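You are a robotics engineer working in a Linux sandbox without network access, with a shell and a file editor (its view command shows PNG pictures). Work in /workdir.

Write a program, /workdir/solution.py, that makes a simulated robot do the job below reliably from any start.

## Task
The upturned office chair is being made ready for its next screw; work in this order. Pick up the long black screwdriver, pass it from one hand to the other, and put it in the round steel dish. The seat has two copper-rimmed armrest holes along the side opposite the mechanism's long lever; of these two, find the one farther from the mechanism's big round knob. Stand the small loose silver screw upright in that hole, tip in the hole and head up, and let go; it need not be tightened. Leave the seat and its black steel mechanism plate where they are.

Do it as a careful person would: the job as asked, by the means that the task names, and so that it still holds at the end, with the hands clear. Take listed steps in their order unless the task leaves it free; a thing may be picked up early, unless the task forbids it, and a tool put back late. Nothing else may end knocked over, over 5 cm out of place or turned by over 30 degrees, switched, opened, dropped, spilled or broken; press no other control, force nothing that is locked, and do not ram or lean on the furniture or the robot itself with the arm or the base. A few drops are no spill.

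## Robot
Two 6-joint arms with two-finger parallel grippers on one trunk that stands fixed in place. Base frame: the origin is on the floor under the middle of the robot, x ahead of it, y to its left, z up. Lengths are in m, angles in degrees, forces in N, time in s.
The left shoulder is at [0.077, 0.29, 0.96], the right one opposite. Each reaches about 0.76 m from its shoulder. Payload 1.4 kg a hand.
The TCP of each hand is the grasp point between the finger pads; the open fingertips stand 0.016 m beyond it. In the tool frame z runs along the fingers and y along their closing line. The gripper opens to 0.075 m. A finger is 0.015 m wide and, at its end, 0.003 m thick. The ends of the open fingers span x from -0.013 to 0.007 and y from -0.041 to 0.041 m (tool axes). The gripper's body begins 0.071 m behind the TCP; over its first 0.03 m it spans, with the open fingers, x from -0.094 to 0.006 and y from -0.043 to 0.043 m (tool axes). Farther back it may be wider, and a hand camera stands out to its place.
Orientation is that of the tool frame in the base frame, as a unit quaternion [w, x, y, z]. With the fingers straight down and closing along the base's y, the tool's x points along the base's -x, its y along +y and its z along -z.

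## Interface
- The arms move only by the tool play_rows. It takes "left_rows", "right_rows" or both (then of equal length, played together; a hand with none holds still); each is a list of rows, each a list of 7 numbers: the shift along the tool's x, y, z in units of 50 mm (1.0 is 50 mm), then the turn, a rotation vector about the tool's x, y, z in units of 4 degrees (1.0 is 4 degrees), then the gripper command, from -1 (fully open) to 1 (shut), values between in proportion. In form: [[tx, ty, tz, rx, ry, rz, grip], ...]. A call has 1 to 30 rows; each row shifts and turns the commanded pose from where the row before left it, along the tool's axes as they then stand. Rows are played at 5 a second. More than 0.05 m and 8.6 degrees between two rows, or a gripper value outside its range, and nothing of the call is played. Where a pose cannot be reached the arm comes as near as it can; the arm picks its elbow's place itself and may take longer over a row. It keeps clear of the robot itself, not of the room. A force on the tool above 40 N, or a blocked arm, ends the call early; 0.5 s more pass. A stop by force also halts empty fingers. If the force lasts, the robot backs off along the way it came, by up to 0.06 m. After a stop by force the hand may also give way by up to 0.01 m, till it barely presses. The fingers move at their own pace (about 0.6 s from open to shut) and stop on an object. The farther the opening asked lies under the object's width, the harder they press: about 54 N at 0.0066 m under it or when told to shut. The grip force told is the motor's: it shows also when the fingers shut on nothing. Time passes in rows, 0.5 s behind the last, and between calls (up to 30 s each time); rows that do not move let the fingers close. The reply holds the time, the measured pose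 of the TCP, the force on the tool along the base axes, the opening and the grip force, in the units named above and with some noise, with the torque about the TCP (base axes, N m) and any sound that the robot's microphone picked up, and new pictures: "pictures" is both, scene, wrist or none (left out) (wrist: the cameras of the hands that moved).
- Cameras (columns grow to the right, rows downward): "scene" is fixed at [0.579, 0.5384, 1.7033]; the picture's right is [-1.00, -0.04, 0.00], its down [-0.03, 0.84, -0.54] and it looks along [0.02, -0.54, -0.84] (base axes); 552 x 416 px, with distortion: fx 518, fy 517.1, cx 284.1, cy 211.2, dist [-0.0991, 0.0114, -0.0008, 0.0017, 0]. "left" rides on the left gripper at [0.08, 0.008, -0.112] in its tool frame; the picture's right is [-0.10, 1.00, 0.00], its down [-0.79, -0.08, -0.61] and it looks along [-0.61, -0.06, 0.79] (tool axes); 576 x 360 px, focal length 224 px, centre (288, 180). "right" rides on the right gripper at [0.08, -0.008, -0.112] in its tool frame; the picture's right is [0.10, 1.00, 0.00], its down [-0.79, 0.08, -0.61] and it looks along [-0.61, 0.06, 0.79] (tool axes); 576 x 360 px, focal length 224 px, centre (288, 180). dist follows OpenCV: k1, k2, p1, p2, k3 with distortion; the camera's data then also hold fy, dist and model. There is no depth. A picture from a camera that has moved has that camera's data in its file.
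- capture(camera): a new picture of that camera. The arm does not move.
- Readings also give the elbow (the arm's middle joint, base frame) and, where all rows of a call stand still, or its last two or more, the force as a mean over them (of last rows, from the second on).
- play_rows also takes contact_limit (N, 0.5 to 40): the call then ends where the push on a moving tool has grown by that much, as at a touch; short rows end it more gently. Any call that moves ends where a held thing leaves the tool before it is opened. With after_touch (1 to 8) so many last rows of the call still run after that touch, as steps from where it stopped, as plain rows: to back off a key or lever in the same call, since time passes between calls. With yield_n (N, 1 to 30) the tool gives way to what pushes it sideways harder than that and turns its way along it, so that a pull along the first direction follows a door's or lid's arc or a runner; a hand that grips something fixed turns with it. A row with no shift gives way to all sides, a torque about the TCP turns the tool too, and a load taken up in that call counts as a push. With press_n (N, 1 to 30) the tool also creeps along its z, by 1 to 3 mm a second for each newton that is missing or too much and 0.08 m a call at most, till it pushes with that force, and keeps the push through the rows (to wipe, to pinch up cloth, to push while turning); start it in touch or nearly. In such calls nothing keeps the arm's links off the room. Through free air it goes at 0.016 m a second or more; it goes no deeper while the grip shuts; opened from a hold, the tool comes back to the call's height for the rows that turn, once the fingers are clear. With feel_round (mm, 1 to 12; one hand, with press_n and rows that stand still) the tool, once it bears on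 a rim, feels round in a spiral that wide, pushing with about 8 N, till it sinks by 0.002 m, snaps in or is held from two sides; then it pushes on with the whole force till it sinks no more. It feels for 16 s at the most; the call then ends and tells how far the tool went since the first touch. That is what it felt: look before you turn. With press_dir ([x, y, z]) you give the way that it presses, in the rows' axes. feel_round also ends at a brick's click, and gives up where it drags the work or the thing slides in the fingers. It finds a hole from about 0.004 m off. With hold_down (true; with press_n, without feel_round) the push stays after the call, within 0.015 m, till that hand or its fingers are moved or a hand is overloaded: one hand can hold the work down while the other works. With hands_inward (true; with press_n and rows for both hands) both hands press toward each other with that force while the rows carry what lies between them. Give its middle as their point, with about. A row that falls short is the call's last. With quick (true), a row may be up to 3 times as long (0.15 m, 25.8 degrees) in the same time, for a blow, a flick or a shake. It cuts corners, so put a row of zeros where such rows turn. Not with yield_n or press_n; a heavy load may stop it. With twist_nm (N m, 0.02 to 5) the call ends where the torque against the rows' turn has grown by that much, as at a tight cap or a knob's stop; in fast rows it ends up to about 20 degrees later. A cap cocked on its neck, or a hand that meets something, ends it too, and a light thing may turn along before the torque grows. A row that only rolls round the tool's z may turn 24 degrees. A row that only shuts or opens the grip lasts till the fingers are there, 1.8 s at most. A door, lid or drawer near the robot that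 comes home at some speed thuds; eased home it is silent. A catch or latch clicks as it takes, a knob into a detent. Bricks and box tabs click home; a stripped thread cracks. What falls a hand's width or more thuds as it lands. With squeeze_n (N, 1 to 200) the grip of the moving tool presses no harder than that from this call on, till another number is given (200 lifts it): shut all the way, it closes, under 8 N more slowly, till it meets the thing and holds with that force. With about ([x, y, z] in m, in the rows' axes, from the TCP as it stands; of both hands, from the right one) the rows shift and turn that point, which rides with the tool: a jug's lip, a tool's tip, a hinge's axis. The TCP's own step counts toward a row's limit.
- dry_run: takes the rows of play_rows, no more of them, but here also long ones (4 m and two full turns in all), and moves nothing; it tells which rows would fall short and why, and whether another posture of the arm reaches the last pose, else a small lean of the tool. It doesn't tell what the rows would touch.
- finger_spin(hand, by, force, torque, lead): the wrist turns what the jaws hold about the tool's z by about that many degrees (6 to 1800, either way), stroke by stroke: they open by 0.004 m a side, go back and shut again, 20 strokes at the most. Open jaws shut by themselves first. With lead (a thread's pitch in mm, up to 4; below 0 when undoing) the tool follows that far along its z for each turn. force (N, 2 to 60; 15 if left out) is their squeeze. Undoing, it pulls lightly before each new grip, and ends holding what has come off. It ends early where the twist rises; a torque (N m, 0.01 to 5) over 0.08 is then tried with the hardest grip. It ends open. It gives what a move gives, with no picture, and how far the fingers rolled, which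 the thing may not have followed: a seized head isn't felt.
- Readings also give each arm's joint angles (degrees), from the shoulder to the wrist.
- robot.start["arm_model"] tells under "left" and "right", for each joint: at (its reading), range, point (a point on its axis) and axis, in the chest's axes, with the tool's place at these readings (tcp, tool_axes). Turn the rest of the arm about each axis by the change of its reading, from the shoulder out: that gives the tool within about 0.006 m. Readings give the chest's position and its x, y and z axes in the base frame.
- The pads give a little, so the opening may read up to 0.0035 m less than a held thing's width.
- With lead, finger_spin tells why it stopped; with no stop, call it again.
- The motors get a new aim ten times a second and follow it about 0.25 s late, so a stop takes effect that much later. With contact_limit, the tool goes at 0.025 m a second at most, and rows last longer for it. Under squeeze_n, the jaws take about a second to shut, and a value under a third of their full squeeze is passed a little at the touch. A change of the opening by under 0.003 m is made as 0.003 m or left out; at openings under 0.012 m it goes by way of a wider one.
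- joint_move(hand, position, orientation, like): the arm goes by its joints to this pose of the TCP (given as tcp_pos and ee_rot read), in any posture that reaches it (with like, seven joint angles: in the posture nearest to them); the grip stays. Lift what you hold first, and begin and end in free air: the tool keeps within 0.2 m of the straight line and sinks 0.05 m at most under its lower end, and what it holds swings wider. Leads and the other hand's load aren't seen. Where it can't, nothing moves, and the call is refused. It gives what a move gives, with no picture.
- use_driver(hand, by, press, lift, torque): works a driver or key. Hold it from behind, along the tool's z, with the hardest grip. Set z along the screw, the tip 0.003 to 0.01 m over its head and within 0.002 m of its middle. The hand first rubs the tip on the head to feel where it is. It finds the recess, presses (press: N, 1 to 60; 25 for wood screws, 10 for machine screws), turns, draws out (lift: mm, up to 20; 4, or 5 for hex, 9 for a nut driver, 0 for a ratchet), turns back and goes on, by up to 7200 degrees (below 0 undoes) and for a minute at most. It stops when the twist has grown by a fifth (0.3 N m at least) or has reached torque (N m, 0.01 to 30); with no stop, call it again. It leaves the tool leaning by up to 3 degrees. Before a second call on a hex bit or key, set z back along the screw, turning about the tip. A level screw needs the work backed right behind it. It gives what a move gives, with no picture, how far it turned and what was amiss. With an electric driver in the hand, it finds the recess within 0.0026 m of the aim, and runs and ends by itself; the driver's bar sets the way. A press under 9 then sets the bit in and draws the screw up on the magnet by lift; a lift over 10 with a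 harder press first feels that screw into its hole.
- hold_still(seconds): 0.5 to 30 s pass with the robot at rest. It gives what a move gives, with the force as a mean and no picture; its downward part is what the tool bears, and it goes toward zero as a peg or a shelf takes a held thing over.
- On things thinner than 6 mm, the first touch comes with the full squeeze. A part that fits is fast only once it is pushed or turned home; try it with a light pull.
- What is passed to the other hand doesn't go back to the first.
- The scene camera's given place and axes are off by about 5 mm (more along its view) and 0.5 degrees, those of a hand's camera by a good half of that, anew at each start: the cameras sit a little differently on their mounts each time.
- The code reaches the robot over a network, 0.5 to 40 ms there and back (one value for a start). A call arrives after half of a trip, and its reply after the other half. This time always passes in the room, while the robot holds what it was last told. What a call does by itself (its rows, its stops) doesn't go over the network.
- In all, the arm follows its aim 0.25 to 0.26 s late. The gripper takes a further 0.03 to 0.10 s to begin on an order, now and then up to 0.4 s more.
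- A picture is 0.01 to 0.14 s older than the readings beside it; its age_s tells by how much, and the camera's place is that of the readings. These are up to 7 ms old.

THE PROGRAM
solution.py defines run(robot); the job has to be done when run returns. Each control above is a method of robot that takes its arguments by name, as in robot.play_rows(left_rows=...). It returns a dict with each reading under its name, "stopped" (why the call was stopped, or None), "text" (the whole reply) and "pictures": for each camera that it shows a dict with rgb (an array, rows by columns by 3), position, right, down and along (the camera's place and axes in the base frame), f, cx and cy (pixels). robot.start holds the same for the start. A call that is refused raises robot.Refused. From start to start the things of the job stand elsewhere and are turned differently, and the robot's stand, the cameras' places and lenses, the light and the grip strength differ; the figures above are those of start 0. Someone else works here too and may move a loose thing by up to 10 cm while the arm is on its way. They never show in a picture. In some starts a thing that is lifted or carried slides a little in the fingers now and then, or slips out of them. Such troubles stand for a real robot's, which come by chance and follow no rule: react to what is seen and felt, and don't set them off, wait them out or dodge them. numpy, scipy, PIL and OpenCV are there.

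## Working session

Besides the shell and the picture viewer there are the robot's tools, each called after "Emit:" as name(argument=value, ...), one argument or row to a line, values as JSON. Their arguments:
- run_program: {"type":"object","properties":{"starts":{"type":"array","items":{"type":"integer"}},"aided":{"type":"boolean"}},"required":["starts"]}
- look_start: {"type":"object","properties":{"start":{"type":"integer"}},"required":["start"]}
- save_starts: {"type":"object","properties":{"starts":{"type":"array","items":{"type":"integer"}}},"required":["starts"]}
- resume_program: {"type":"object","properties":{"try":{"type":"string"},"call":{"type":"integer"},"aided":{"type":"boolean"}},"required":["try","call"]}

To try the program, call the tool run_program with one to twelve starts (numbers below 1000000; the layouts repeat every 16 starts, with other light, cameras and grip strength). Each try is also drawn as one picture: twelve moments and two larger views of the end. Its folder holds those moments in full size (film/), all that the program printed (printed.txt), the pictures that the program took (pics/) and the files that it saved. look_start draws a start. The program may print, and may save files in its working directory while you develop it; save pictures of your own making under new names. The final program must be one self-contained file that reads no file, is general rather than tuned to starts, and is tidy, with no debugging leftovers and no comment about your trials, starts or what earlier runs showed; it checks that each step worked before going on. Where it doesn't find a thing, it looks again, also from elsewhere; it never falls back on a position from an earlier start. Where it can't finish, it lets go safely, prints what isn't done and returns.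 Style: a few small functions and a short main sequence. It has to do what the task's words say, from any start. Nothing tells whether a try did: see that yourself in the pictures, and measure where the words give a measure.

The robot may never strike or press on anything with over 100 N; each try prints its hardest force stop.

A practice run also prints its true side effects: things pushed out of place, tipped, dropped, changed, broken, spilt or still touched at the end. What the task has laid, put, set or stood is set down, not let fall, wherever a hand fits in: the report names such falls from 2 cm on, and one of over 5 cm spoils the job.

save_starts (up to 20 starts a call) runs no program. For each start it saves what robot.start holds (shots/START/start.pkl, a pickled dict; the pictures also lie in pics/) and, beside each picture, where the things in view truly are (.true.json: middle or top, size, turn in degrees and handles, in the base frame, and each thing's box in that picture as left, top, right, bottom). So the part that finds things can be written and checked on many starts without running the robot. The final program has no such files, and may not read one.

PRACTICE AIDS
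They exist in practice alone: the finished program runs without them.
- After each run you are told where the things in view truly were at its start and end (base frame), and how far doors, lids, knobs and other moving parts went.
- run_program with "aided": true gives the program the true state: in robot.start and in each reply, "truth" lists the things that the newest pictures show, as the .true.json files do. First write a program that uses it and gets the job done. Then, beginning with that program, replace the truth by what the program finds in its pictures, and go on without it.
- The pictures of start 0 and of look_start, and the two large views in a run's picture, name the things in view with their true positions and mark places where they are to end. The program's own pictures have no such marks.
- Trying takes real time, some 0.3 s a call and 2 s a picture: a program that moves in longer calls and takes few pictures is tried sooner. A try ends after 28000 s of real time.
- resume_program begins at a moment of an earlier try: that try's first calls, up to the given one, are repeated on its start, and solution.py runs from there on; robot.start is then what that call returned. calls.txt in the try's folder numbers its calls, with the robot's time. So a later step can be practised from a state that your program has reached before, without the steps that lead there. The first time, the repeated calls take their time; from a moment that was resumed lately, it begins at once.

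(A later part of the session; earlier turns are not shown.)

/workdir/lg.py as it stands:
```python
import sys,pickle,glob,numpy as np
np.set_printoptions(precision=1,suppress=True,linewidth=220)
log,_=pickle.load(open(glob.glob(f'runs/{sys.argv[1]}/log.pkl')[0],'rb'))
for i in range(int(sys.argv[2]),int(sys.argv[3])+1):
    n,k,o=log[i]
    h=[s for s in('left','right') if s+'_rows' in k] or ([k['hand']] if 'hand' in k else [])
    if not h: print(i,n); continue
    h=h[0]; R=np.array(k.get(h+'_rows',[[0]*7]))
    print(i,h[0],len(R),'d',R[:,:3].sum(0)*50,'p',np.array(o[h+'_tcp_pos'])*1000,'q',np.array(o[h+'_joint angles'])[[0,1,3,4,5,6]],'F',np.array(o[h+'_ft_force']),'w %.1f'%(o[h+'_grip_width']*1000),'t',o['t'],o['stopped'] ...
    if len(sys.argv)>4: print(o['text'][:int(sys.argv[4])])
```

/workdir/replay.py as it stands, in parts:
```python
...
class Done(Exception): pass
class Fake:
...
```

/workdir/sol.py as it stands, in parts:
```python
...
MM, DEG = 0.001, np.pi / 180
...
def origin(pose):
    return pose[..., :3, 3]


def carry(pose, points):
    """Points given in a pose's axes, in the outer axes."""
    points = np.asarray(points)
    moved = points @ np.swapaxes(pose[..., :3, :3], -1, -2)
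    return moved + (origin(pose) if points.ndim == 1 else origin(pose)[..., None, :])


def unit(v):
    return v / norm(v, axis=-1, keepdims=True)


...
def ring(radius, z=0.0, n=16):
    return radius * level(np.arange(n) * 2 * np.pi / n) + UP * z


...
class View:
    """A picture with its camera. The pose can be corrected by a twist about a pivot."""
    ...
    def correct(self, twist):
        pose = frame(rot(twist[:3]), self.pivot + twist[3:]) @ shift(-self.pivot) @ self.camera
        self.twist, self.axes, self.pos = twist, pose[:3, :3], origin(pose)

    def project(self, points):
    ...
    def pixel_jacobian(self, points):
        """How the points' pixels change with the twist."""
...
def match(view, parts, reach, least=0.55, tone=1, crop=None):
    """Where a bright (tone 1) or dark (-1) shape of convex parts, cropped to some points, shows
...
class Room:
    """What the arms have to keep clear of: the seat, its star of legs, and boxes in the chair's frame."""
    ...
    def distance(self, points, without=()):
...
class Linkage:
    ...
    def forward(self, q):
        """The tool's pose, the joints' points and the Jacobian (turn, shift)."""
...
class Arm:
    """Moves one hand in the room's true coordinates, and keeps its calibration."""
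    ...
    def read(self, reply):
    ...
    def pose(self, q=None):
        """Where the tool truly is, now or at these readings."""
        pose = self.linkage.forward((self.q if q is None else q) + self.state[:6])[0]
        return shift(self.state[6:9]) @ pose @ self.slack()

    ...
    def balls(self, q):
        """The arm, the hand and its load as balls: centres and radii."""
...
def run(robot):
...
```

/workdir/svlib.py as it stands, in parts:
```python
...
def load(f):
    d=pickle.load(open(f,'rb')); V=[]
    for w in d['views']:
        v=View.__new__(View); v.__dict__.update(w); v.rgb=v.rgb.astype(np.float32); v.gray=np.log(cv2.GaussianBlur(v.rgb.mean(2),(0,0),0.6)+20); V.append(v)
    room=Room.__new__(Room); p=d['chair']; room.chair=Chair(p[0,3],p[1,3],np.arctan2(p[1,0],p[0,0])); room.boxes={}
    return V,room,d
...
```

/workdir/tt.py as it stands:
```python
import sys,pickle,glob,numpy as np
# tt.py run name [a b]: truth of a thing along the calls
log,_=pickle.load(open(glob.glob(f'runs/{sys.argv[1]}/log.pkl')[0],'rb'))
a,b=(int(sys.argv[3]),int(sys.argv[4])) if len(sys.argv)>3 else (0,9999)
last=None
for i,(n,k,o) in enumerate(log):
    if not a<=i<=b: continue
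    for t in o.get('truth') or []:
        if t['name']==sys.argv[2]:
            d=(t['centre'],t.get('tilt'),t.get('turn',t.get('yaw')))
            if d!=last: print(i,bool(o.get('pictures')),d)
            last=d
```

View /workdir/viz/m.png

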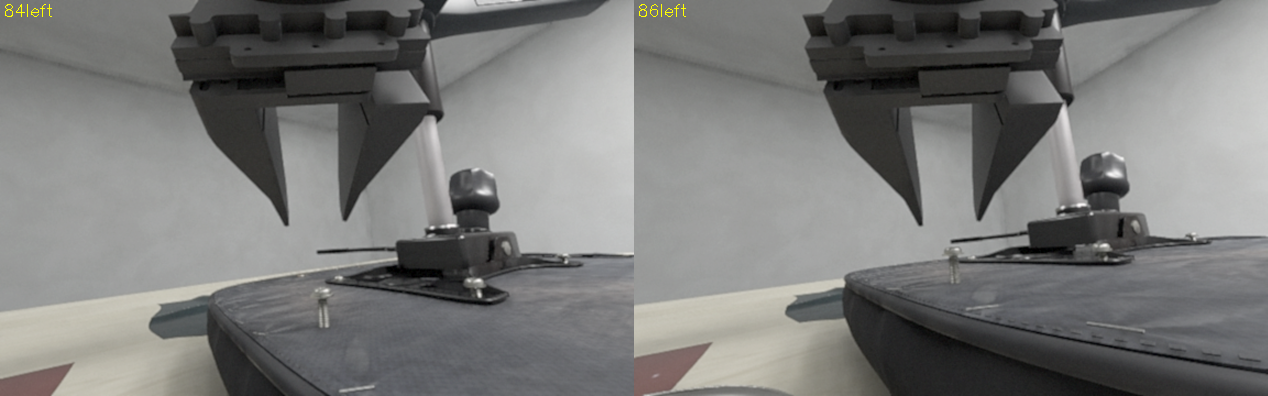

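```bash
cd /workdir && python3 tt.py 028_start118 "castor socket" | head -20; python3 lg.py 028_start118 1 14 | cut -c1-170; python3 - <<'EOF'
import pickle
for r in '028_start118','028_start108':
    log,_=pickle.load(open(f'/workdir/runs/{r}/log.pkl','rb'))
    last=None
    for i,(n,k,o) in enumerate(log):
        for t in o.get('truth') or []:
            if t['name']=='star base':
                if last is None: print(t)
                d=[v for k,v in t.items() if k in('turned_to','position','at','value','joint')]
                if str(t)!=last: print(r,i,{k:v for k,v in t.items() if k not in('name','size','box','handles')})
                last=str(t)
EOF
```

```text
0 True ([0.388, -0.266, 1.229], None, None)
1 False ([0.386, -0.288, 1.229], None, None)
1 False ([0.648, 0.026, 1.229], None, None)
2 True ([0.386, -0.288, 1.229], None, None)
2 True ([0.648, 0.026, 1.229], None, None)
3 False ([0.386, -0.288, 1.229], None, None)
6 False ([0.648, 0.026, 1.229], None, None)
7 True ([0.386, -0.288, 1.229], None, None)
7 True ([0.648, 0.026, 1.229], None, None)
8 False ([0.386, -0.288, 1.229], None, None)
8 False ([0.648, 0.026, 1.229], None, None)
9 True ([0.386, -0.288, 1.229], None, None)
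9 True ([0.648, 0.026, 1.229], None, None)
10 True ([0.386, -0.288, 1.229], None, None)
10 True ([0.648, 0.026, 1.229], None, None)
11 False ([0.386, -0.288, 1.229], None, None)
24 False ([0.674, 0.032, 1.229], None, None)
24 False ([0.388, -0.262, 1.229], None, None)
29 False ([0.674, 0.032, 1.229], None, None)
30 True ([0.388, -0.262, 1.229], None, None)
1 r 18 d [-157.8 -224.9  149.1] p [ 419.6 -441.1  925.1] q [-19.4  -6.  152.3 -35.2  95.2   2.2] F [0.3 1.  1.7] w 75.1 t 5.2 
2 r 1 d [0. 0. 0.] p [ 419.6 -441.1  925. ] q [-19.4  -6.  152.3 -35.2  95.2   2.2] F [0.4 0.5 1.8] w 75.1 t 5.9 
3 l 23 d [-223.7  391.    99.6] p [419.5 440.1 933.8] q [-18.9  -7.7 152.6 -35.3  96.1   2.2] F [ 1.8  0.4 -0.3] w 75.1 t 11.3 
4 l 1 d [0. 0. 0.] p [419.4 440.1 933.8] q [-19.   -7.7 152.6 -35.3  96.1   2.2] F [ 3.1 -0.4  0.1] w 75.1 t 12.0 
5 capture
6 l 29 d [ -89.5 -611.8  174.3] p [ 503.1 -130.5  927.9] q [44.3 48.3 58.6 25.2 90.5  0.5] F [-5.5  6.  -1.1] w 75.1 t 19.0 
7 l 1 d [0. 0. 0.] p [ 503.1 -130.5  927.9] q [44.3 48.3 58.6 25.2 90.5  0.5] F [-5.3  5.9 -1.7] w 75.1 t 19.7 
8 r 13 d [-28.3 251.3  58.1] p [ 519.6 -227.3  915.1] q [  9.8  18.  106.2  14.   92.4   0.5] F [-3.  -4.6 -1.2] w 74.8 t 23.3 
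9 r 1 d [0. 0. 0.] p [ 519.7 -227.3  915.2] q [  9.8  18.  106.2  14.1  92.4   0.5] F [-3.8 -5.1 -1.9] w 74.8 t 24.0 
10 capture
11 l 29 d [ 108.   600.1 -188.8] p [430.6 440.6 925.3] q [-18.8  -4.  149.2 -33.1  95.3   2.4] F [ 3.1  0.2 -0.9] w 75.1 t 31.9 
12 r 13 d [  30.4 -242.9  -66.8] p [ 428.4 -438.   931.6] q [-18.2  -5.7 150.4 -34.   96.1   1.7] F [ 4.  -0.5 -2.8] w 75.1 t 35.2 
13 r 18 d [ 59.3 178.5  86.4] p [ 580.6 -305.9  898.8] q [-3.2 43.7 63.8 54.9 96.8 79.8] F [-6.5  0.  -0.8] w 47.9 t 39.7 
14 r 1 d [0. 0. 0.] p [ 580.7 -305.9  898.8] q [-3.2 43.7 63.8 54.9 96.8 79.8] F [-6.8 -0.1 -1. ] w 47.9 t 40.5 
{'name': 'star base', 'centre': [0.733, -0.311, 1.192], 'handles': [[0.483, -0.295, 1.21]], 'moves': 'turns', 'axis': [0.0, 0.0, 1.0], 'pivot': [0.733, -0.311, 1.139], 'now': 43.7, 'shut_open': [0.0, 360.0]}
028_start118 1 {'centre': [0.733, -0.311, 1.192], 'moves': 'turns', 'axis': [0.0, 0.0, 1.0], 'pivot': [0.733, -0.311, 1.139], 'now': 43.7, 'shut_open': [0.0, 360.0]}
028_start118 24 {'centre': [0.733, -0.311, 1.191], 'moves': 'turns', 'axis': [0.0, 0.0, 1.0], 'pivot': [0.733, -0.311, 1.139], 'now': 39.3, 'shut_open': [0.0, 360.0]}
{'name': 'star base', 'centre': [0.733, -0.261, 1.192], 'handles': [[0.484, -0.238, 1.21]], 'moves': 'turns', 'axis': [0.0, 0.0, 1.0], 'pivot': [0.733, -0.261, 1.139], 'now': 42.1, 'shut_open': [0.0, 360.0]}
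028_start108 1 {'centre': [0.733, -0.261, 1.192], 'moves': 'turns', 'axis': [0.0, 0.0, 1.0], 'pivot': [0.733, -0.261, 1.139], 'now': 42.1, 'shut_open': [0.0, 360.0]}
028_start108 63 {'centre': [0.733, -0.261, 1.191], 'moves': 'turns', 'axis': [0.0, 0.0, 1.0], 'pivot': [0.733, -0.261, 1.139], 'now': 41.4, 'shut_open': [0.0, 360.0]}
```

```bash
cd /workdir && cat > t16.py <<'EOF'
import sys; rn,calls=sys.argv[1],list(map(int,sys.argv[2:])); sys.argv=sys.argv[:1]
exec(open('replay.py').read())
from sol import *
np.set_printoptions(precision=0,suppress=True,linewidth=200)
f=Fake(pickle.load(open(f'runs/{rn}/log.pkl','rb'))[0])
play=sol.Arm.play
def p2(self,path,**o):
    if f.i+1 in calls:
        print('call',f.i+1)
        for q in path[::2]:
            c,r=self.balls(q); d=self.room.distance(c)-r; d2=self.room.distance(c,['robot'])-r; k=d2.argmin()
            print('q',q/DEG,'tcp',origin(self.pose(q))*1000,'all %.0f'%(d.min()*1000),'ball',k-len(r),c[k]*1000,'dist %.0f'%(d2[k]*1000))
        if f.i+1==calls[-1]: raise Done()
    return play(self,path,**o)
sol.Arm.play=p2
try: sol.run(f)
except Done: pass
EOF
python3 t16.py 028_start118 1 24; python3 - <<'EOF'
import cv2,glob,numpy as np
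F=sorted(glob.glob('/workdir/runs/028_start118/film/*'))
ims=[cv2.imread(F[i]) for i in (0,1,3)]
print(ims[0].shape)
cv2.imwrite('/workdir/viz/m.png',np.hstack([cv2.resize(i[:i.shape[0]*6//10,i.shape[1]*45//100:],None,fx=1.4,fy=1.4) for i in ims]))
EOF
```

```text
call 1
q [ 20.  -3. 100.  82.  90.  20.] tcp [ 260. -209. 1011.] all 36 ball -1 [ 302. -211. 1252.] dist 36
q [ 18.  -4. 103.  75.  90.  19.] tcp [ 280. -214. 1001.] all 35 ball -1 [ 300. -222. 1244.] dist 35
q [ 14.  -6. 109.  61.  90.  18.] tcp [ 318. -225.  984.] all 35 ball -1 [ 297. -242. 1227.] dist 35
q [  8.  -8. 116.  44.  91.  15.] tcp [ 362. -246.  969.] all 40 ball -1 [ 291. -266. 1202.] dist 40
q [  1.  -7. 126.  24.  92.  12.] tcp [ 403. -290.  938.] all 58 ball -1 [ 292. -295. 1155.] dist 58
q [ -7.  -6. 137.   0.  94.   8.] tcp [ 428. -350.  921.] all 105 ball -1 [ 275. -326. 1110.] dist 105
q [-14.  -6. 145. -19.  95.   5.] tcp [ 430. -400.  918.] all 106 ball -5 [ 307. -359. 1044.] dist 144
q [-18.  -6. 151. -32.  96.   3.] tcp [ 422. -432.  921.] all 79 ball -11 [ 393. -419.  950.] dist 151
q [-19.  -6. 153. -36.  96.   2.] tcp [ 417. -442.  922.] all 70 ball -11 [ 388. -428.  951.] dist 154
call 24
q [-5. 51. 54. 56. 97. 77.] tcp [ 602. -320.  890.] all 9 ball -1 [ 526. -339. 1123.] dist 9
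q [-4. 50. 56. 55. 96. 76.] tcp [ 598. -311.  883.] all 15 ball -1 [ 525. -334. 1117.] dist 15
q [-2. 49. 58. 53. 93. 75.] tcp [ 597. -286.  882.] all 18 ball -1 [ 523. -318. 1114.] dist 18
q [ 1. 48. 62. 49. 89. 72.] tcp [ 593. -248.  881.] all 25 ball -1 [ 517. -295. 1109.] dist 25
q [ 4. 46. 67. 44. 85. 69.] tcp [ 583. -201.  880.] all 34 ball -1 [ 508. -265. 1102.] dist 34
q [ 9. 44. 73. 38. 79. 65.] tcp [ 564. -146.  879.] all 36 ball -12 [ 589. -175.  872.] dist 36
q [14. 41. 80. 31. 72. 61.] tcp [533. -88. 880.] all 36 ball -12 [ 564. -110.  872.] dist 36
q [20. 38. 88. 24. 65. 56.] tcp [489. -33. 883.] all 54 ball -12 [525. -46. 875.] dist 54
q [25. 35. 96. 16. 57. 51.] tcp [433.  15. 886.] all 86 ball -2 [ 341. -163. 1100.] dist 86
q [ 31.  32. 104.   8.  49.  46.] tcp [370.  51. 891.] all 75 ball -2 [ 309. -143. 1095.] dist 115
q [ 29.  35. 106.  -0.  47.  48.] tcp [385.  41. 874.] all 91 ball -16 [437. -42. 928.] dist 115
q [ 21.  38. 107. -12.  46.  55.] tcp [445.   4. 869.] all 70 ball -16 [479. -91. 917.] dist 70
q [ 14.  41. 108. -23.  46.  61.] tcp [493. -39. 866.] all 43 ball -12 [531. -48. 864.] dist 43
q [  8.  43. 109. -32.  46.  66.] tcp [529. -84. 866.] all 29 ball -12 [565. -98. 865.] dist 29
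q [  3.  46. 109. -40.  46.  71.] tcp [ 553. -126.  868.] all 28 ball -12 [ 588. -144.  866.] dist 28
q [ -1.  47. 109. -46.  46.  74.] tcp [ 568. -161.  869.] all 31 ball -12 [ 600. -182.  867.] dist 31
q [ -4.  49. 110. -50.  46.  77.] tcp [ 575. -185.  871.] all 29 ball -15 [ 510. -303.  898.] dist 29
q [ -5.  49. 110. -52.  46.  78.] tcp [ 579. -198.  871.] all 28 ball -15 [ 509. -314.  897.] dist 28
q [ -5.  49. 110. -53.  46.  78.] tcp [ 579. -199.  871.] all 28 ball -15 [ 509. -315.  897.] dist 28
(400, 640, 3)
```

View /workdir/viz/m.png

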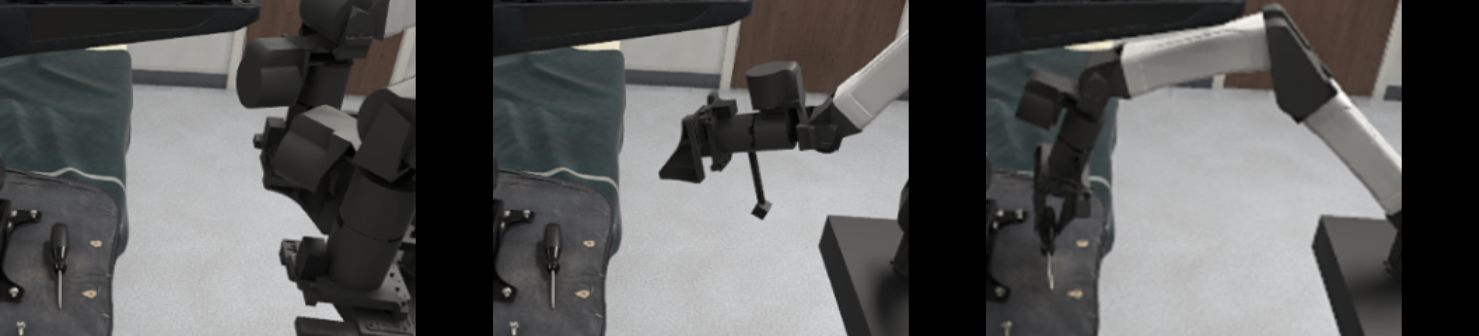

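```bash
cd /workdir && cat > t17.py <<'EOF'
import sys,pickle,numpy as np,cv2,sol
from sol import *
class F: pass
def shot(run,call,box):
    log=pickle.load(open(f'runs/{run}/log.pkl','rb'))[0]
    f=F(); f.start=log[0][2]; room=Room(f)
    v=View(log[call][2]['pictures']['scene'],origin(room.chair.pose)); v.correct(room.twist)
    K=3; im=cv2.resize((255*(v.rgb/255)**0.6).astype(np.uint8)[:,:,::-1],None,fx=K,fy=K,interpolation=cv2.INTER_CUBIC)
    last=[o for n,k,o in log[:call+1] if 'left_tcp_pos' in o][-1]
    for side in 'left','right':
        a=Arm(f,side,room); a.swivel=np.radians(last[side+'_joint angles'][0]); a.read(last)
        c,r=a.balls(a.q)
        pose,P,J=a.linkage.forward(a.q)
        if call==0 and side=='left': print('joints in tool',carry(inv(pose),P)/MM, 'axes',pose[:3,:3].T@J[:3])
        for p,rr in zip(c,r): cv2.circle(im,tuple(np.int32((v.project(p)+.5)*K)),int(rr*v.focal[0]/((p-v.pos)@v.axes[:,2])*K),(0,255,0),1)
        for i in range(1,6): cv2.circle(im,tuple(np.int32((v.project(P[i])+.5)*K)),3,(0,0,255),-1)
        for s in range(-100,101,20): cv2.circle(im,tuple(np.int32((v.project(P[4]+J[:3,4]*s*MM)+.5)*K)),2,(0,255,255) if s>0 else (255,255,0),-1)
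    for rad in 0.1,0.2,0.3,0.36:
        for p in carry(room.chair.pose,ring(rad,0.313+0.2*rad,90)+[-0.01,0.019,0]): cv2.circle(im,tuple(np.int32((v.project(p)+.5)*K)),1,(255,0,255),-1)
    x,y=box; return im[y*K:y*K+640,x*K:x*K+690]
np.set_printoptions(precision=1,suppress=True)
cv2.imwrite('viz/m.png',np.vstack([np.hstack([shot('028_start118',0,(320,0)),shot('028_start118',23,(290,0))]),np.hstack([shot('028_start118',10,(290,30)),shot('027_start5',27,(300,30))])]))
EOF
python3 t17.py
```

```text
joints in tool [[ 209.2  247.4   93.5]
 [ 195.   233.8   52.4]
 [ 132.7  174.8 -197.2]
 [ -44.4    0.4 -240.3]
 [ -72.2  -27.8 -166.3]
 [ -44.     0.  -131. ]] axes [[-0.  -0.7 -0.7 -0.7 -0.7 -0. ]
 [-0.   0.7  0.7  0.7 -0.7  0. ]
 [ 1.   0.   0.   0.  -0.  -1. ]]
```

View /workdir/viz/m.png

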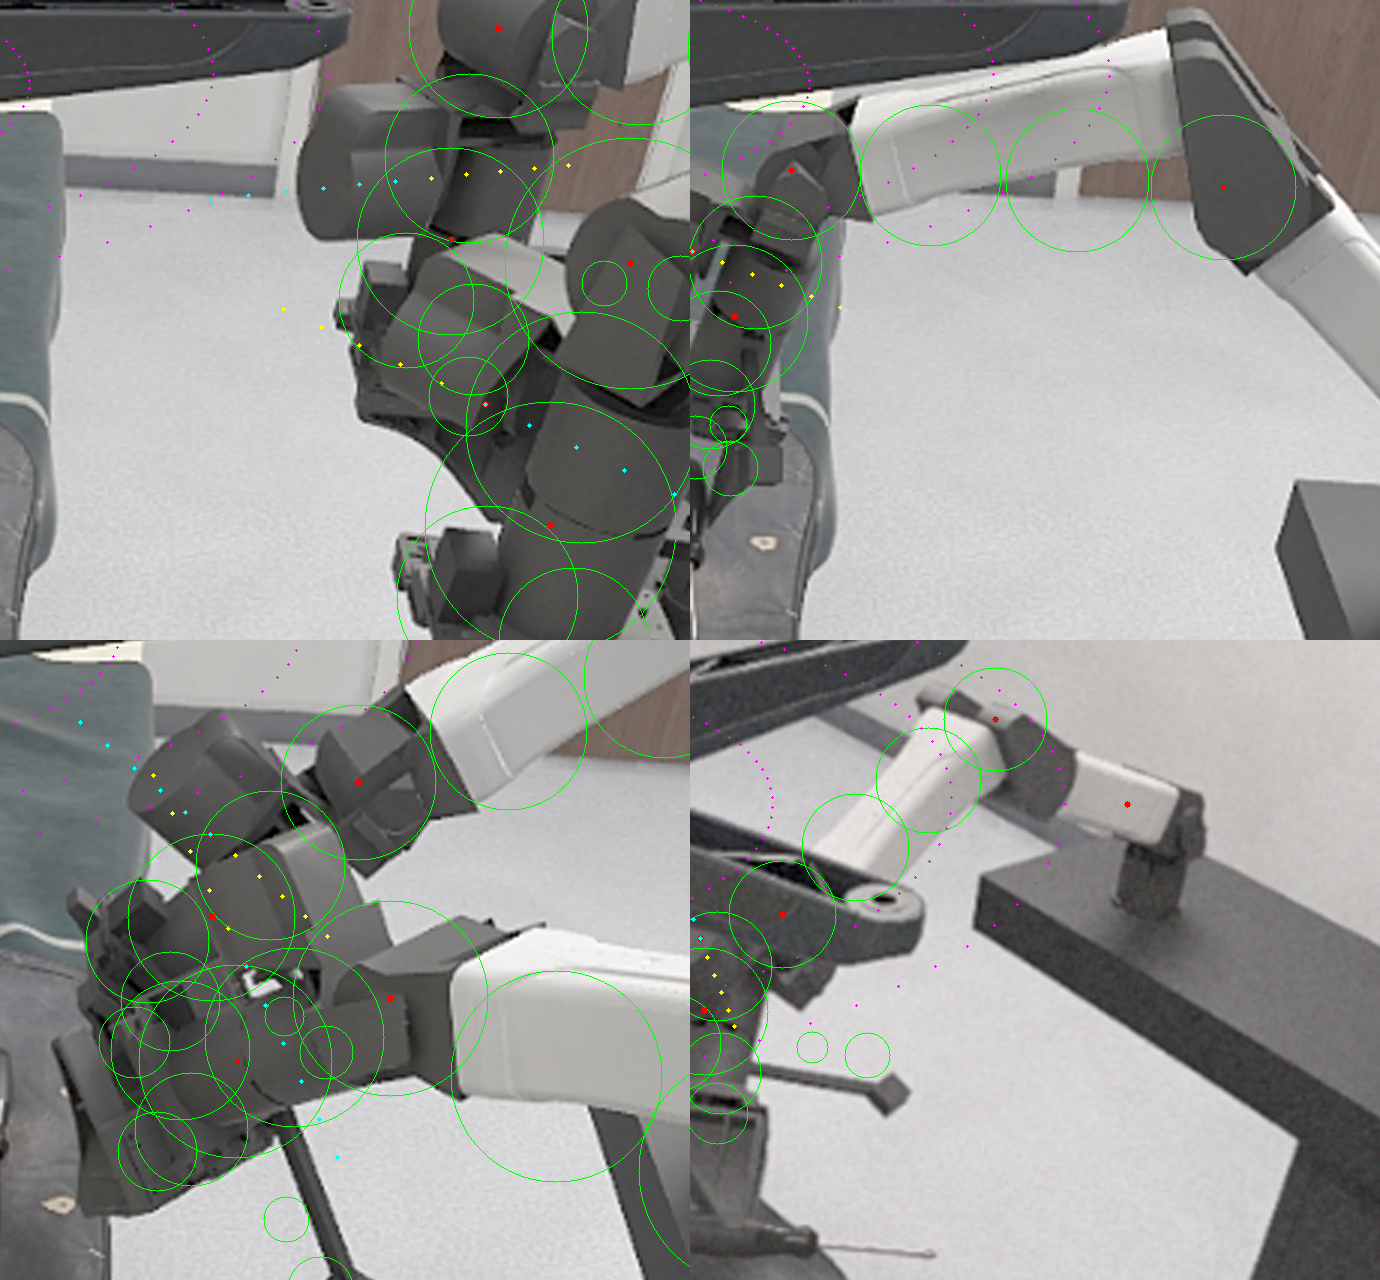

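```bash
cd /workdir && python3 tt.py 028_start107 "loose screw" 80 95; python3 lg.py 028_start107 83 92 | cut -c1-170; for s in 101 105 108 109 111 114 115 118 122 128; do echo $s $(grep -E "merit -?[0-9.]* tilt|refit .* [0-9]* err|gripped 0.01|held|over|rim| in \[" runs/028_start$s/notes.txt | sed 's/^\[[0-9]*\] //; s/ tilt [0-9]$//; s/merit//' | tr -s ' ' | tr '\n' '|' | cut -c1-520); done
```

```text
80 True ([0.695, -0.012, 0.83], 0, -51.0)
91 False ([0.707, -0.009, 0.825], 77, -56.0)
83 l 26 d [ -95.9 -481.1  285.2] p [691.9 -10.5 882.8] q [25.6 66.6 44.   7.5 86.7 -2.8] F [-6.1  3.9  0.6] w 32.0 t 163.7 
84 l 1 d [0. 0. 0.] p [691.9 -10.5 882.8] q [25.6 66.6 44.   7.5 86.7 -2.8] F [-7.5  4.   0.2] w 32.0 t 164.4 
85 l 4 d [25.6  0.4 10.8] p [690.1  -9.8 859.9] q [25.7 67.3 48.1  2.6 87.1 -2.9] F [-0.5  0.4  1.5] w 32.0 t 165.7 
86 l 1 d [0. 0. 0.] p [690.   -9.8 859.8] q [25.7 67.3 48.1  2.6 87.1 -2.9] F [0.5 0.8 0.5] w 32.0 t 166.4 
87 l 4 d [24.6  8.7 11.4] p [691.7  -5.  833.9] q [25.3 69.1 50.6 -2.1 87.  -3.1] F [ 0.7 -0.7  2.3] w 32.0 t 167.8 
88 l 3 d [-16.    1.7  -4.5] p [692.9  -4.2 835.4] q [25.1 69.2 50.2 -1.7 86.7 -3.5] F [ 0.7 -0.2 -0.1] w 32.0 t 168.9 
89 l 3 d [-0.1 -1.1 -0.2] p [692.3  -4.6 835.8] q [25.1 69.3 49.7 -1.  86.3 -3.6] F [-4.3  1.  -0.3] w 32.0 t 170.0 
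90 l 3 d [-0.3  1.5  0.2] p [693.3  -3.2 836.7] q [24.9 69.3 49.5 -0.9 86.2 -3.6] F [-5.3  1.2  0.2] w 32.0 t 171.2 
91 l 4 d [0. 0. 0.] p [695.   -3.4 839.3] q [24.9 69.4 49.1 -0.9 86.1 -3.7] F [-3.1  0.8  0.5] w 0.0 t 174.1 
92 l 4 d [0. 0. 0.] p [695.1  -3.3 839.4] q [24.9 69.4 49.1 -0.9 86.1 -3.7] F [-3.7  1.5  0.8] w 0.0 t 175.4 
101 handover [-0.156, 0.14, 0.06] [135. 0. -65. -0.] [-0.5]|left -0.90 tilt 68|right -0.23 tilt 58|refit 0.73 3 err [ 0.8 -0.6 0.3]|refit 0.46 4 err [ 1.2 -1.5 -1.1]|gripped 0.0118 off [3.1 0.3 1.5] elbow 51|held 0.68 [ 9.5 0.3 15.9] [ 0. 0.2 -1.3]|over 5 err [ 0.5 -0.2 -0.1]|over 0 err [ 0. -1.2 -1. ]|rim -1.2|in [ 0.6 0.6 -1.4] [ 0.2 -0.2 -1.5] [-1. 0.1 -5.2] [-1. -0. -5.7]|
105 SHORT stopped in row 5 (right hand): the held thing left the tool; the commanded pose is now the measured one []|handover [-0.138, 0.093, 0.06] [105. -0. -25. 0.] [-0.5]|left -0.00 tilt 48|right -0.00 tilt 48|refit 0.97 10 err [-0.3 -0.4 0.3]|refit 0.92 9 err [-0.1 -0.7 0.5]|gripped 0.0115 off [-0.1 0. -0.5] elbow 73|held 0.61 [11.5 -0. 21.4] [0. 0.1 0.5]|over 7 err [-0.5 1.2 -0.7]|over 6 err [-0.8 0.9 -1. ]|rim -1.3|in [ 0.7 -0.5 -1.2] [-1. -0.8 -6.2] [-1.6 -0.5 -6.5]|
108 handover [-0.154, 0.138, 0.06] [131. 0. -64. 0.] [-0.5]|left -8.57 tilt 70|right -0.02 tilt 46|refit 0.95 6 err [-1.6 -1. 0.3]|refit 0.88 4 err [-1.5 -1. 0.3]|gripped 0.0117 off [ 3.4 -0.9 2.2] elbow 69|held 0.66 [ 7.9 -0.1 18.1] [-0. 0.8 2.7]|over 6 err [-1.3 -0.9 -0.2]|over 7 err [-1.1 -0.8 0.4]|rim -0.5|in [-0.7 0.3 -0.8] [-1.9 0.3 -1.4] [ 0.5 -0.3 -0.6] [-1. -0.2 -0.9] [-3.4 -0.1 -4.5] [-2.7 0.5 -5.1]|
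109 handover [-0.148, 0.106, 0.06] [124. -0. -65. -0.] [-1.2]|left -0.16 tilt 58|right -0.00 tilt 48|refit 0.97 6 err [-0.1 -0.4 0.3]|refit 0.92 6 err [ 0.2 -0.9 0.2]|gripped 0.0115 off [-3.3 -0.8 -0.1] elbow 79|held 0.62 [14.5 1.1 20. ] [-0. -0.2 -1.7]|over 6 err [-0.3 0.2 -0.4]|over 5 err [-0.1 -0.5 -0.5]|rim -0.6|in [-0.2 -0.5 -0.3] [-2.2 -0.6 -5.1] [-1.5 -0.2 -5.4]|
111 handover [-0.159, 0.158, 0.06] [146. 0. -66. -0.] [-0.5]|left -200.00 tilt 48|right -1.29 tilt 52|refit 0.96 4 err [-0.3 -1.3 0.3]|refit 0.93 5 err [-0.3 -0.8 0.5]|gripped 0.0116 off [-0.7 0. 0.3] elbow 35|held 0.68 [12.7 -0.1 19.1] [-0. -0.3 2.1]|over 7 err [-1.1 -0.1 -0.9]|over 6 err [-1. -0.5 0. ]|rim -0.6|in [-0.8 0. -5.4] [-1.4 -0.4 -5.6]|
114 handover [-0.159, 0.136, 0.06] [120. 0. -71. 0.] [-0.5]|left -0.83 tilt 68|right -0.02 tilt 50|refit 0.98 4 err [ 0.7 -0.9 0.3]|refit 0.93 4 err [ 0.8 -0.7 0.3]|gripped 0.0116 off [-0.4 0.2 -0. ] elbow 58|held 0.68 [11.3 0. 19.1] [-0. -0.2 -1.4]|over 8 err [-1.3 -0.9 -0.3]|over 7 err [-0.8 -1. -0.4]|rim -0.7|in [-0.6 -0.1 -1. ] [ 1.8 0.1 -0.9] [-2.4 -0.4 -5.5] [-2.5 -0.4 -5.8]|
115 handover [-0.157, 0.129, 0.06] [147. 0. -79. -0.] [-0.5]|left -2.58 tilt 70|right -1.25 tilt 52|refit 0.98 5 err [-0.3 -1.1 0.3]|refit 0.74 4 err [ 0.4 -1.4 0.1]|gripped 0.0116 off [-1.9 -0.7 0.2] elbow 39|held 0.60 [13.2 0.8 18.5] [ 0. -0.4 -2.1]|over 8 err [-0.1 -0.6 0.4]|over 6 err [-0.5 -0.6 -0.3]|rim -0.1|in [-1.4 -0. -4.7] [-1.3 -0.3 -5. ]|
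118 handover [-0.157, 0.141, 0.06] [135. -0. -79. -0.] [-0.5]|left -1.57 tilt 70|right -0.01 tilt 46|refit 0.99 5 err [-0. -1.1 0.3]|refit 0.95 4 err [ 0.3 -1.4 0.5]|gripped 0.0116 off [ 1.9 -0.2 0.4] elbow 73|held 0.57 [ 8.6 0.2 20. ] [ 0. 0.5 -1. ]|over 6 err [-0. -0.3 -0.2]|over 6 err [ 0.1 -0.9 0.1]|rim -0.0|in [-1.8 -0.1 -4.8] [-1.3 -0.2 -5.2]|
122 handover [-0.151, 0.109, 0.06] [133. 0. -44. 0.] [-0.5]|left -0.50 tilt 64|right -0.00 tilt 48|refit 0.93 10 err [-0.6 0.1 0.3]|refit 0.88 8 err [-0.7 -0.6 0.1]|gripped 0.0117 off [ 0.8 -1.7 -0.1] elbow 105|held 0.68 [10.6 0.3 20.6] [-0. 0. 1.1]|over 7 err [-0.6 -0.9 -0.5]|over 7 err [-0.7 -1.2 -0.2]|rim -0.8|in [-0.1 0.4 -1.3] [-2.1 -0.2 -5.1] [-2.7 0.4 -5.6]|
128 handover [-0.144, 0.159, 0.06] [121. 0. -62. 0.] [-0.5]|left -0.19 tilt 58|right -0.38 tilt 56|refit 0.96 5 err [ 0.7 -1.2 0.3]|refit 0.84 6 err [ 1.4 -1.1 0.3]|gripped 0.0116 off [-0.5 -0.6 0.2] elbow 56|held 0.67 [14. 0.7 18.1] [-0. 0.2 -3.4]|over 6 err [ 1.3 -0.6 -2.2]|over 6 err [ 1.6 -0.3 -1.6]|rim -2.2|in [ 2.4 -0.7 -2.3] [ 1.9 -0.7 -2.4] [ 0.1 -0.2 -2.1] [ 1.6 0.2 -5.9] [ 1.2 -0.4 -7.5]|
```

```bash
cd /workdir && cat > t18.py <<'EOF'
import sys; rn,calls=sys.argv[1],list(map(int,sys.argv[2:])); sys.argv=sys.argv[:1]
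exec(open('replay.py').read())
from sol import *
np.set_printoptions(precision=1,suppress=True,linewidth=200)
f=Fake(pickle.load(open(f'runs/{rn}/log.pkl','rb'))[0])
reg=sol.register; ims=[]
def r2(view,chair,cov):
    if f.i in calls:
        mid=np.array([m.mean(0) for m in chair.marks]); e=view.project(mid); sl=view.pixel_jacobian(mid)
        K=2.2; im=cv2.resize((255*(view.rgb/255)**0.7).astype(np.uint8)[:,:,::-1],None,fx=K,fy=K,interpolation=cv2.INTER_CUBIC)
        print('call',f.i,'sd',np.sqrt(np.diag(cov))/np.repeat([DEG,MM],3))
        for i,m in enumerate(chair.marks):
            s=unit(mid[i]-view.pos); reach=min(3.5*np.sqrt(np.trace(sl[i]@cov@sl[i].T))+3,70)
            if s@view.axes[:,2]>0.5 and 0<e[i][0]<576 and 0<e[i][1]<360:
                c=match(view,[m],reach,0.4); print(i,e[i],'down %.2f reach %.0f'%(s[2],reach),[(round(float(a),2),b) for a,b in c[:2]])
                for p in view.project(m): cv2.circle(im,tuple(np.int32((p+.5)*K)),1,(0,0,255),-1)
        ims.append(im[:440][::-1,::-1])
    r=reg(view,chair,cov)
    if f.i in calls: print('->',r[1],view.twist/np.repeat([DEG,MM],3))
    if f.i==calls[-1]: cv2.imwrite('viz/m.png',np.vstack(ims)); raise Done()
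    return r
sol.register=r2
try: sol.run(f)
except Done: pass
EOF
python3 t18.py 028_start107 84 86
```

```text
call 84 sd [0.5 0.5 0.5 1.6 2.  1.6]
2 [299.6 110. ] down -0.10 reach 12 [(0.49, array([-8.9,  4.1])), (0.48, array([-2.1,  3.2]))]
3 [245.8 117.6] down -0.09 reach 12 [(0.82, array([ -5.4, -10. ])), (0.55, array([-9.5,  4. ]))]
4 [143.4 104.9] down -0.15 reach 17 [(0.84, array([ 0.5, -1.3])), (0.49, array([ -0.6, -13.9]))]
5 [ 60.8 128.8] down -0.08 reach 18 [(0.43, array([-3.7, -6.7])), (0.4, array([-14.7,  -6.3]))]
6 [267.5 108.1] down -0.12 reach 12 [(0.75, array([ 0.1, -0.4])), (0.41, array([ 2.1, 10. ]))]
7 [174.6 124.2] down -0.08 reach 13 [(0.66, array([-12.5, -12.3]))]
15 [253.5   8.3] down -0.45 reach 34 []
16 [340.9  57.7] down -0.28 reach 20 [(0.54, array([-4. , -1.9])), (0.46, array([12. , 14.9]))]
17 [360.   68.8] down -0.23 reach 18 [(0.52, array([-4.4,  4.5])), (0.46, array([ -8. , -17.1]))]
18 [367.5  79. ] down -0.19 reach 16 [(0.56, array([-11.8,  -5.7])), (0.46, array([8.4, 8.4]))]
-> 0 [0. 0. 0. 0. 0. 0.]
call 86 sd [0.5 0.5 0.5 1.7 2.  1.6]
2 [299.9 123.7] down -0.05 reach 12 [(0.47, array([10.7, -7.3])), (0.42, array([-4.4,  1.7]))]
3 [246.6 129.3] down -0.04 reach 12 [(0.61, array([-3.6, -3.7]))]
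4 [151.2 137.1] down -0.04 reach 16 [(0.85, array([-0.5, -1.6])), (0.49, array([15.4, -3. ]))]
5 [ 66.4 148.3] down -0.02 reach 18 []
6 [269.  126.8] down -0.04 reach 12 []
7 [176.7 137.8] down -0.03 reach 13 [(0.53, array([-6.9, -2.5])), (0.4, array([-13. , -12.6]))]
14 [145.5  66.7] down -0.27 reach 45 [(0.78, array([-6.3, -3.9])), (0.69, array([-0.2, -3. ]))]
15 [262.7  83.6] down -0.22 reach 29 [(0.76, array([-3.7, -3.7])), (0.7, array([-9.8, -3.1]))]
16 [341.6  99.4] down -0.13 reach 19 [(0.46, array([-4.7,  6. ])), (0.45, array([-2.3, -2.4]))]
17 [359.6 103.1] down -0.10 reach 17 [(0.5, array([1.1, 5.9])), (0.47, array([-16.3, -14.3]))]
18 [366.7 107.1] down -0.09 reach 15 [(0.56, array([-6.1,  2.1])), (0.48, array([-14.,   4.]))]
-> 0 [0. 0. 0. 0. 0. 0.]
```

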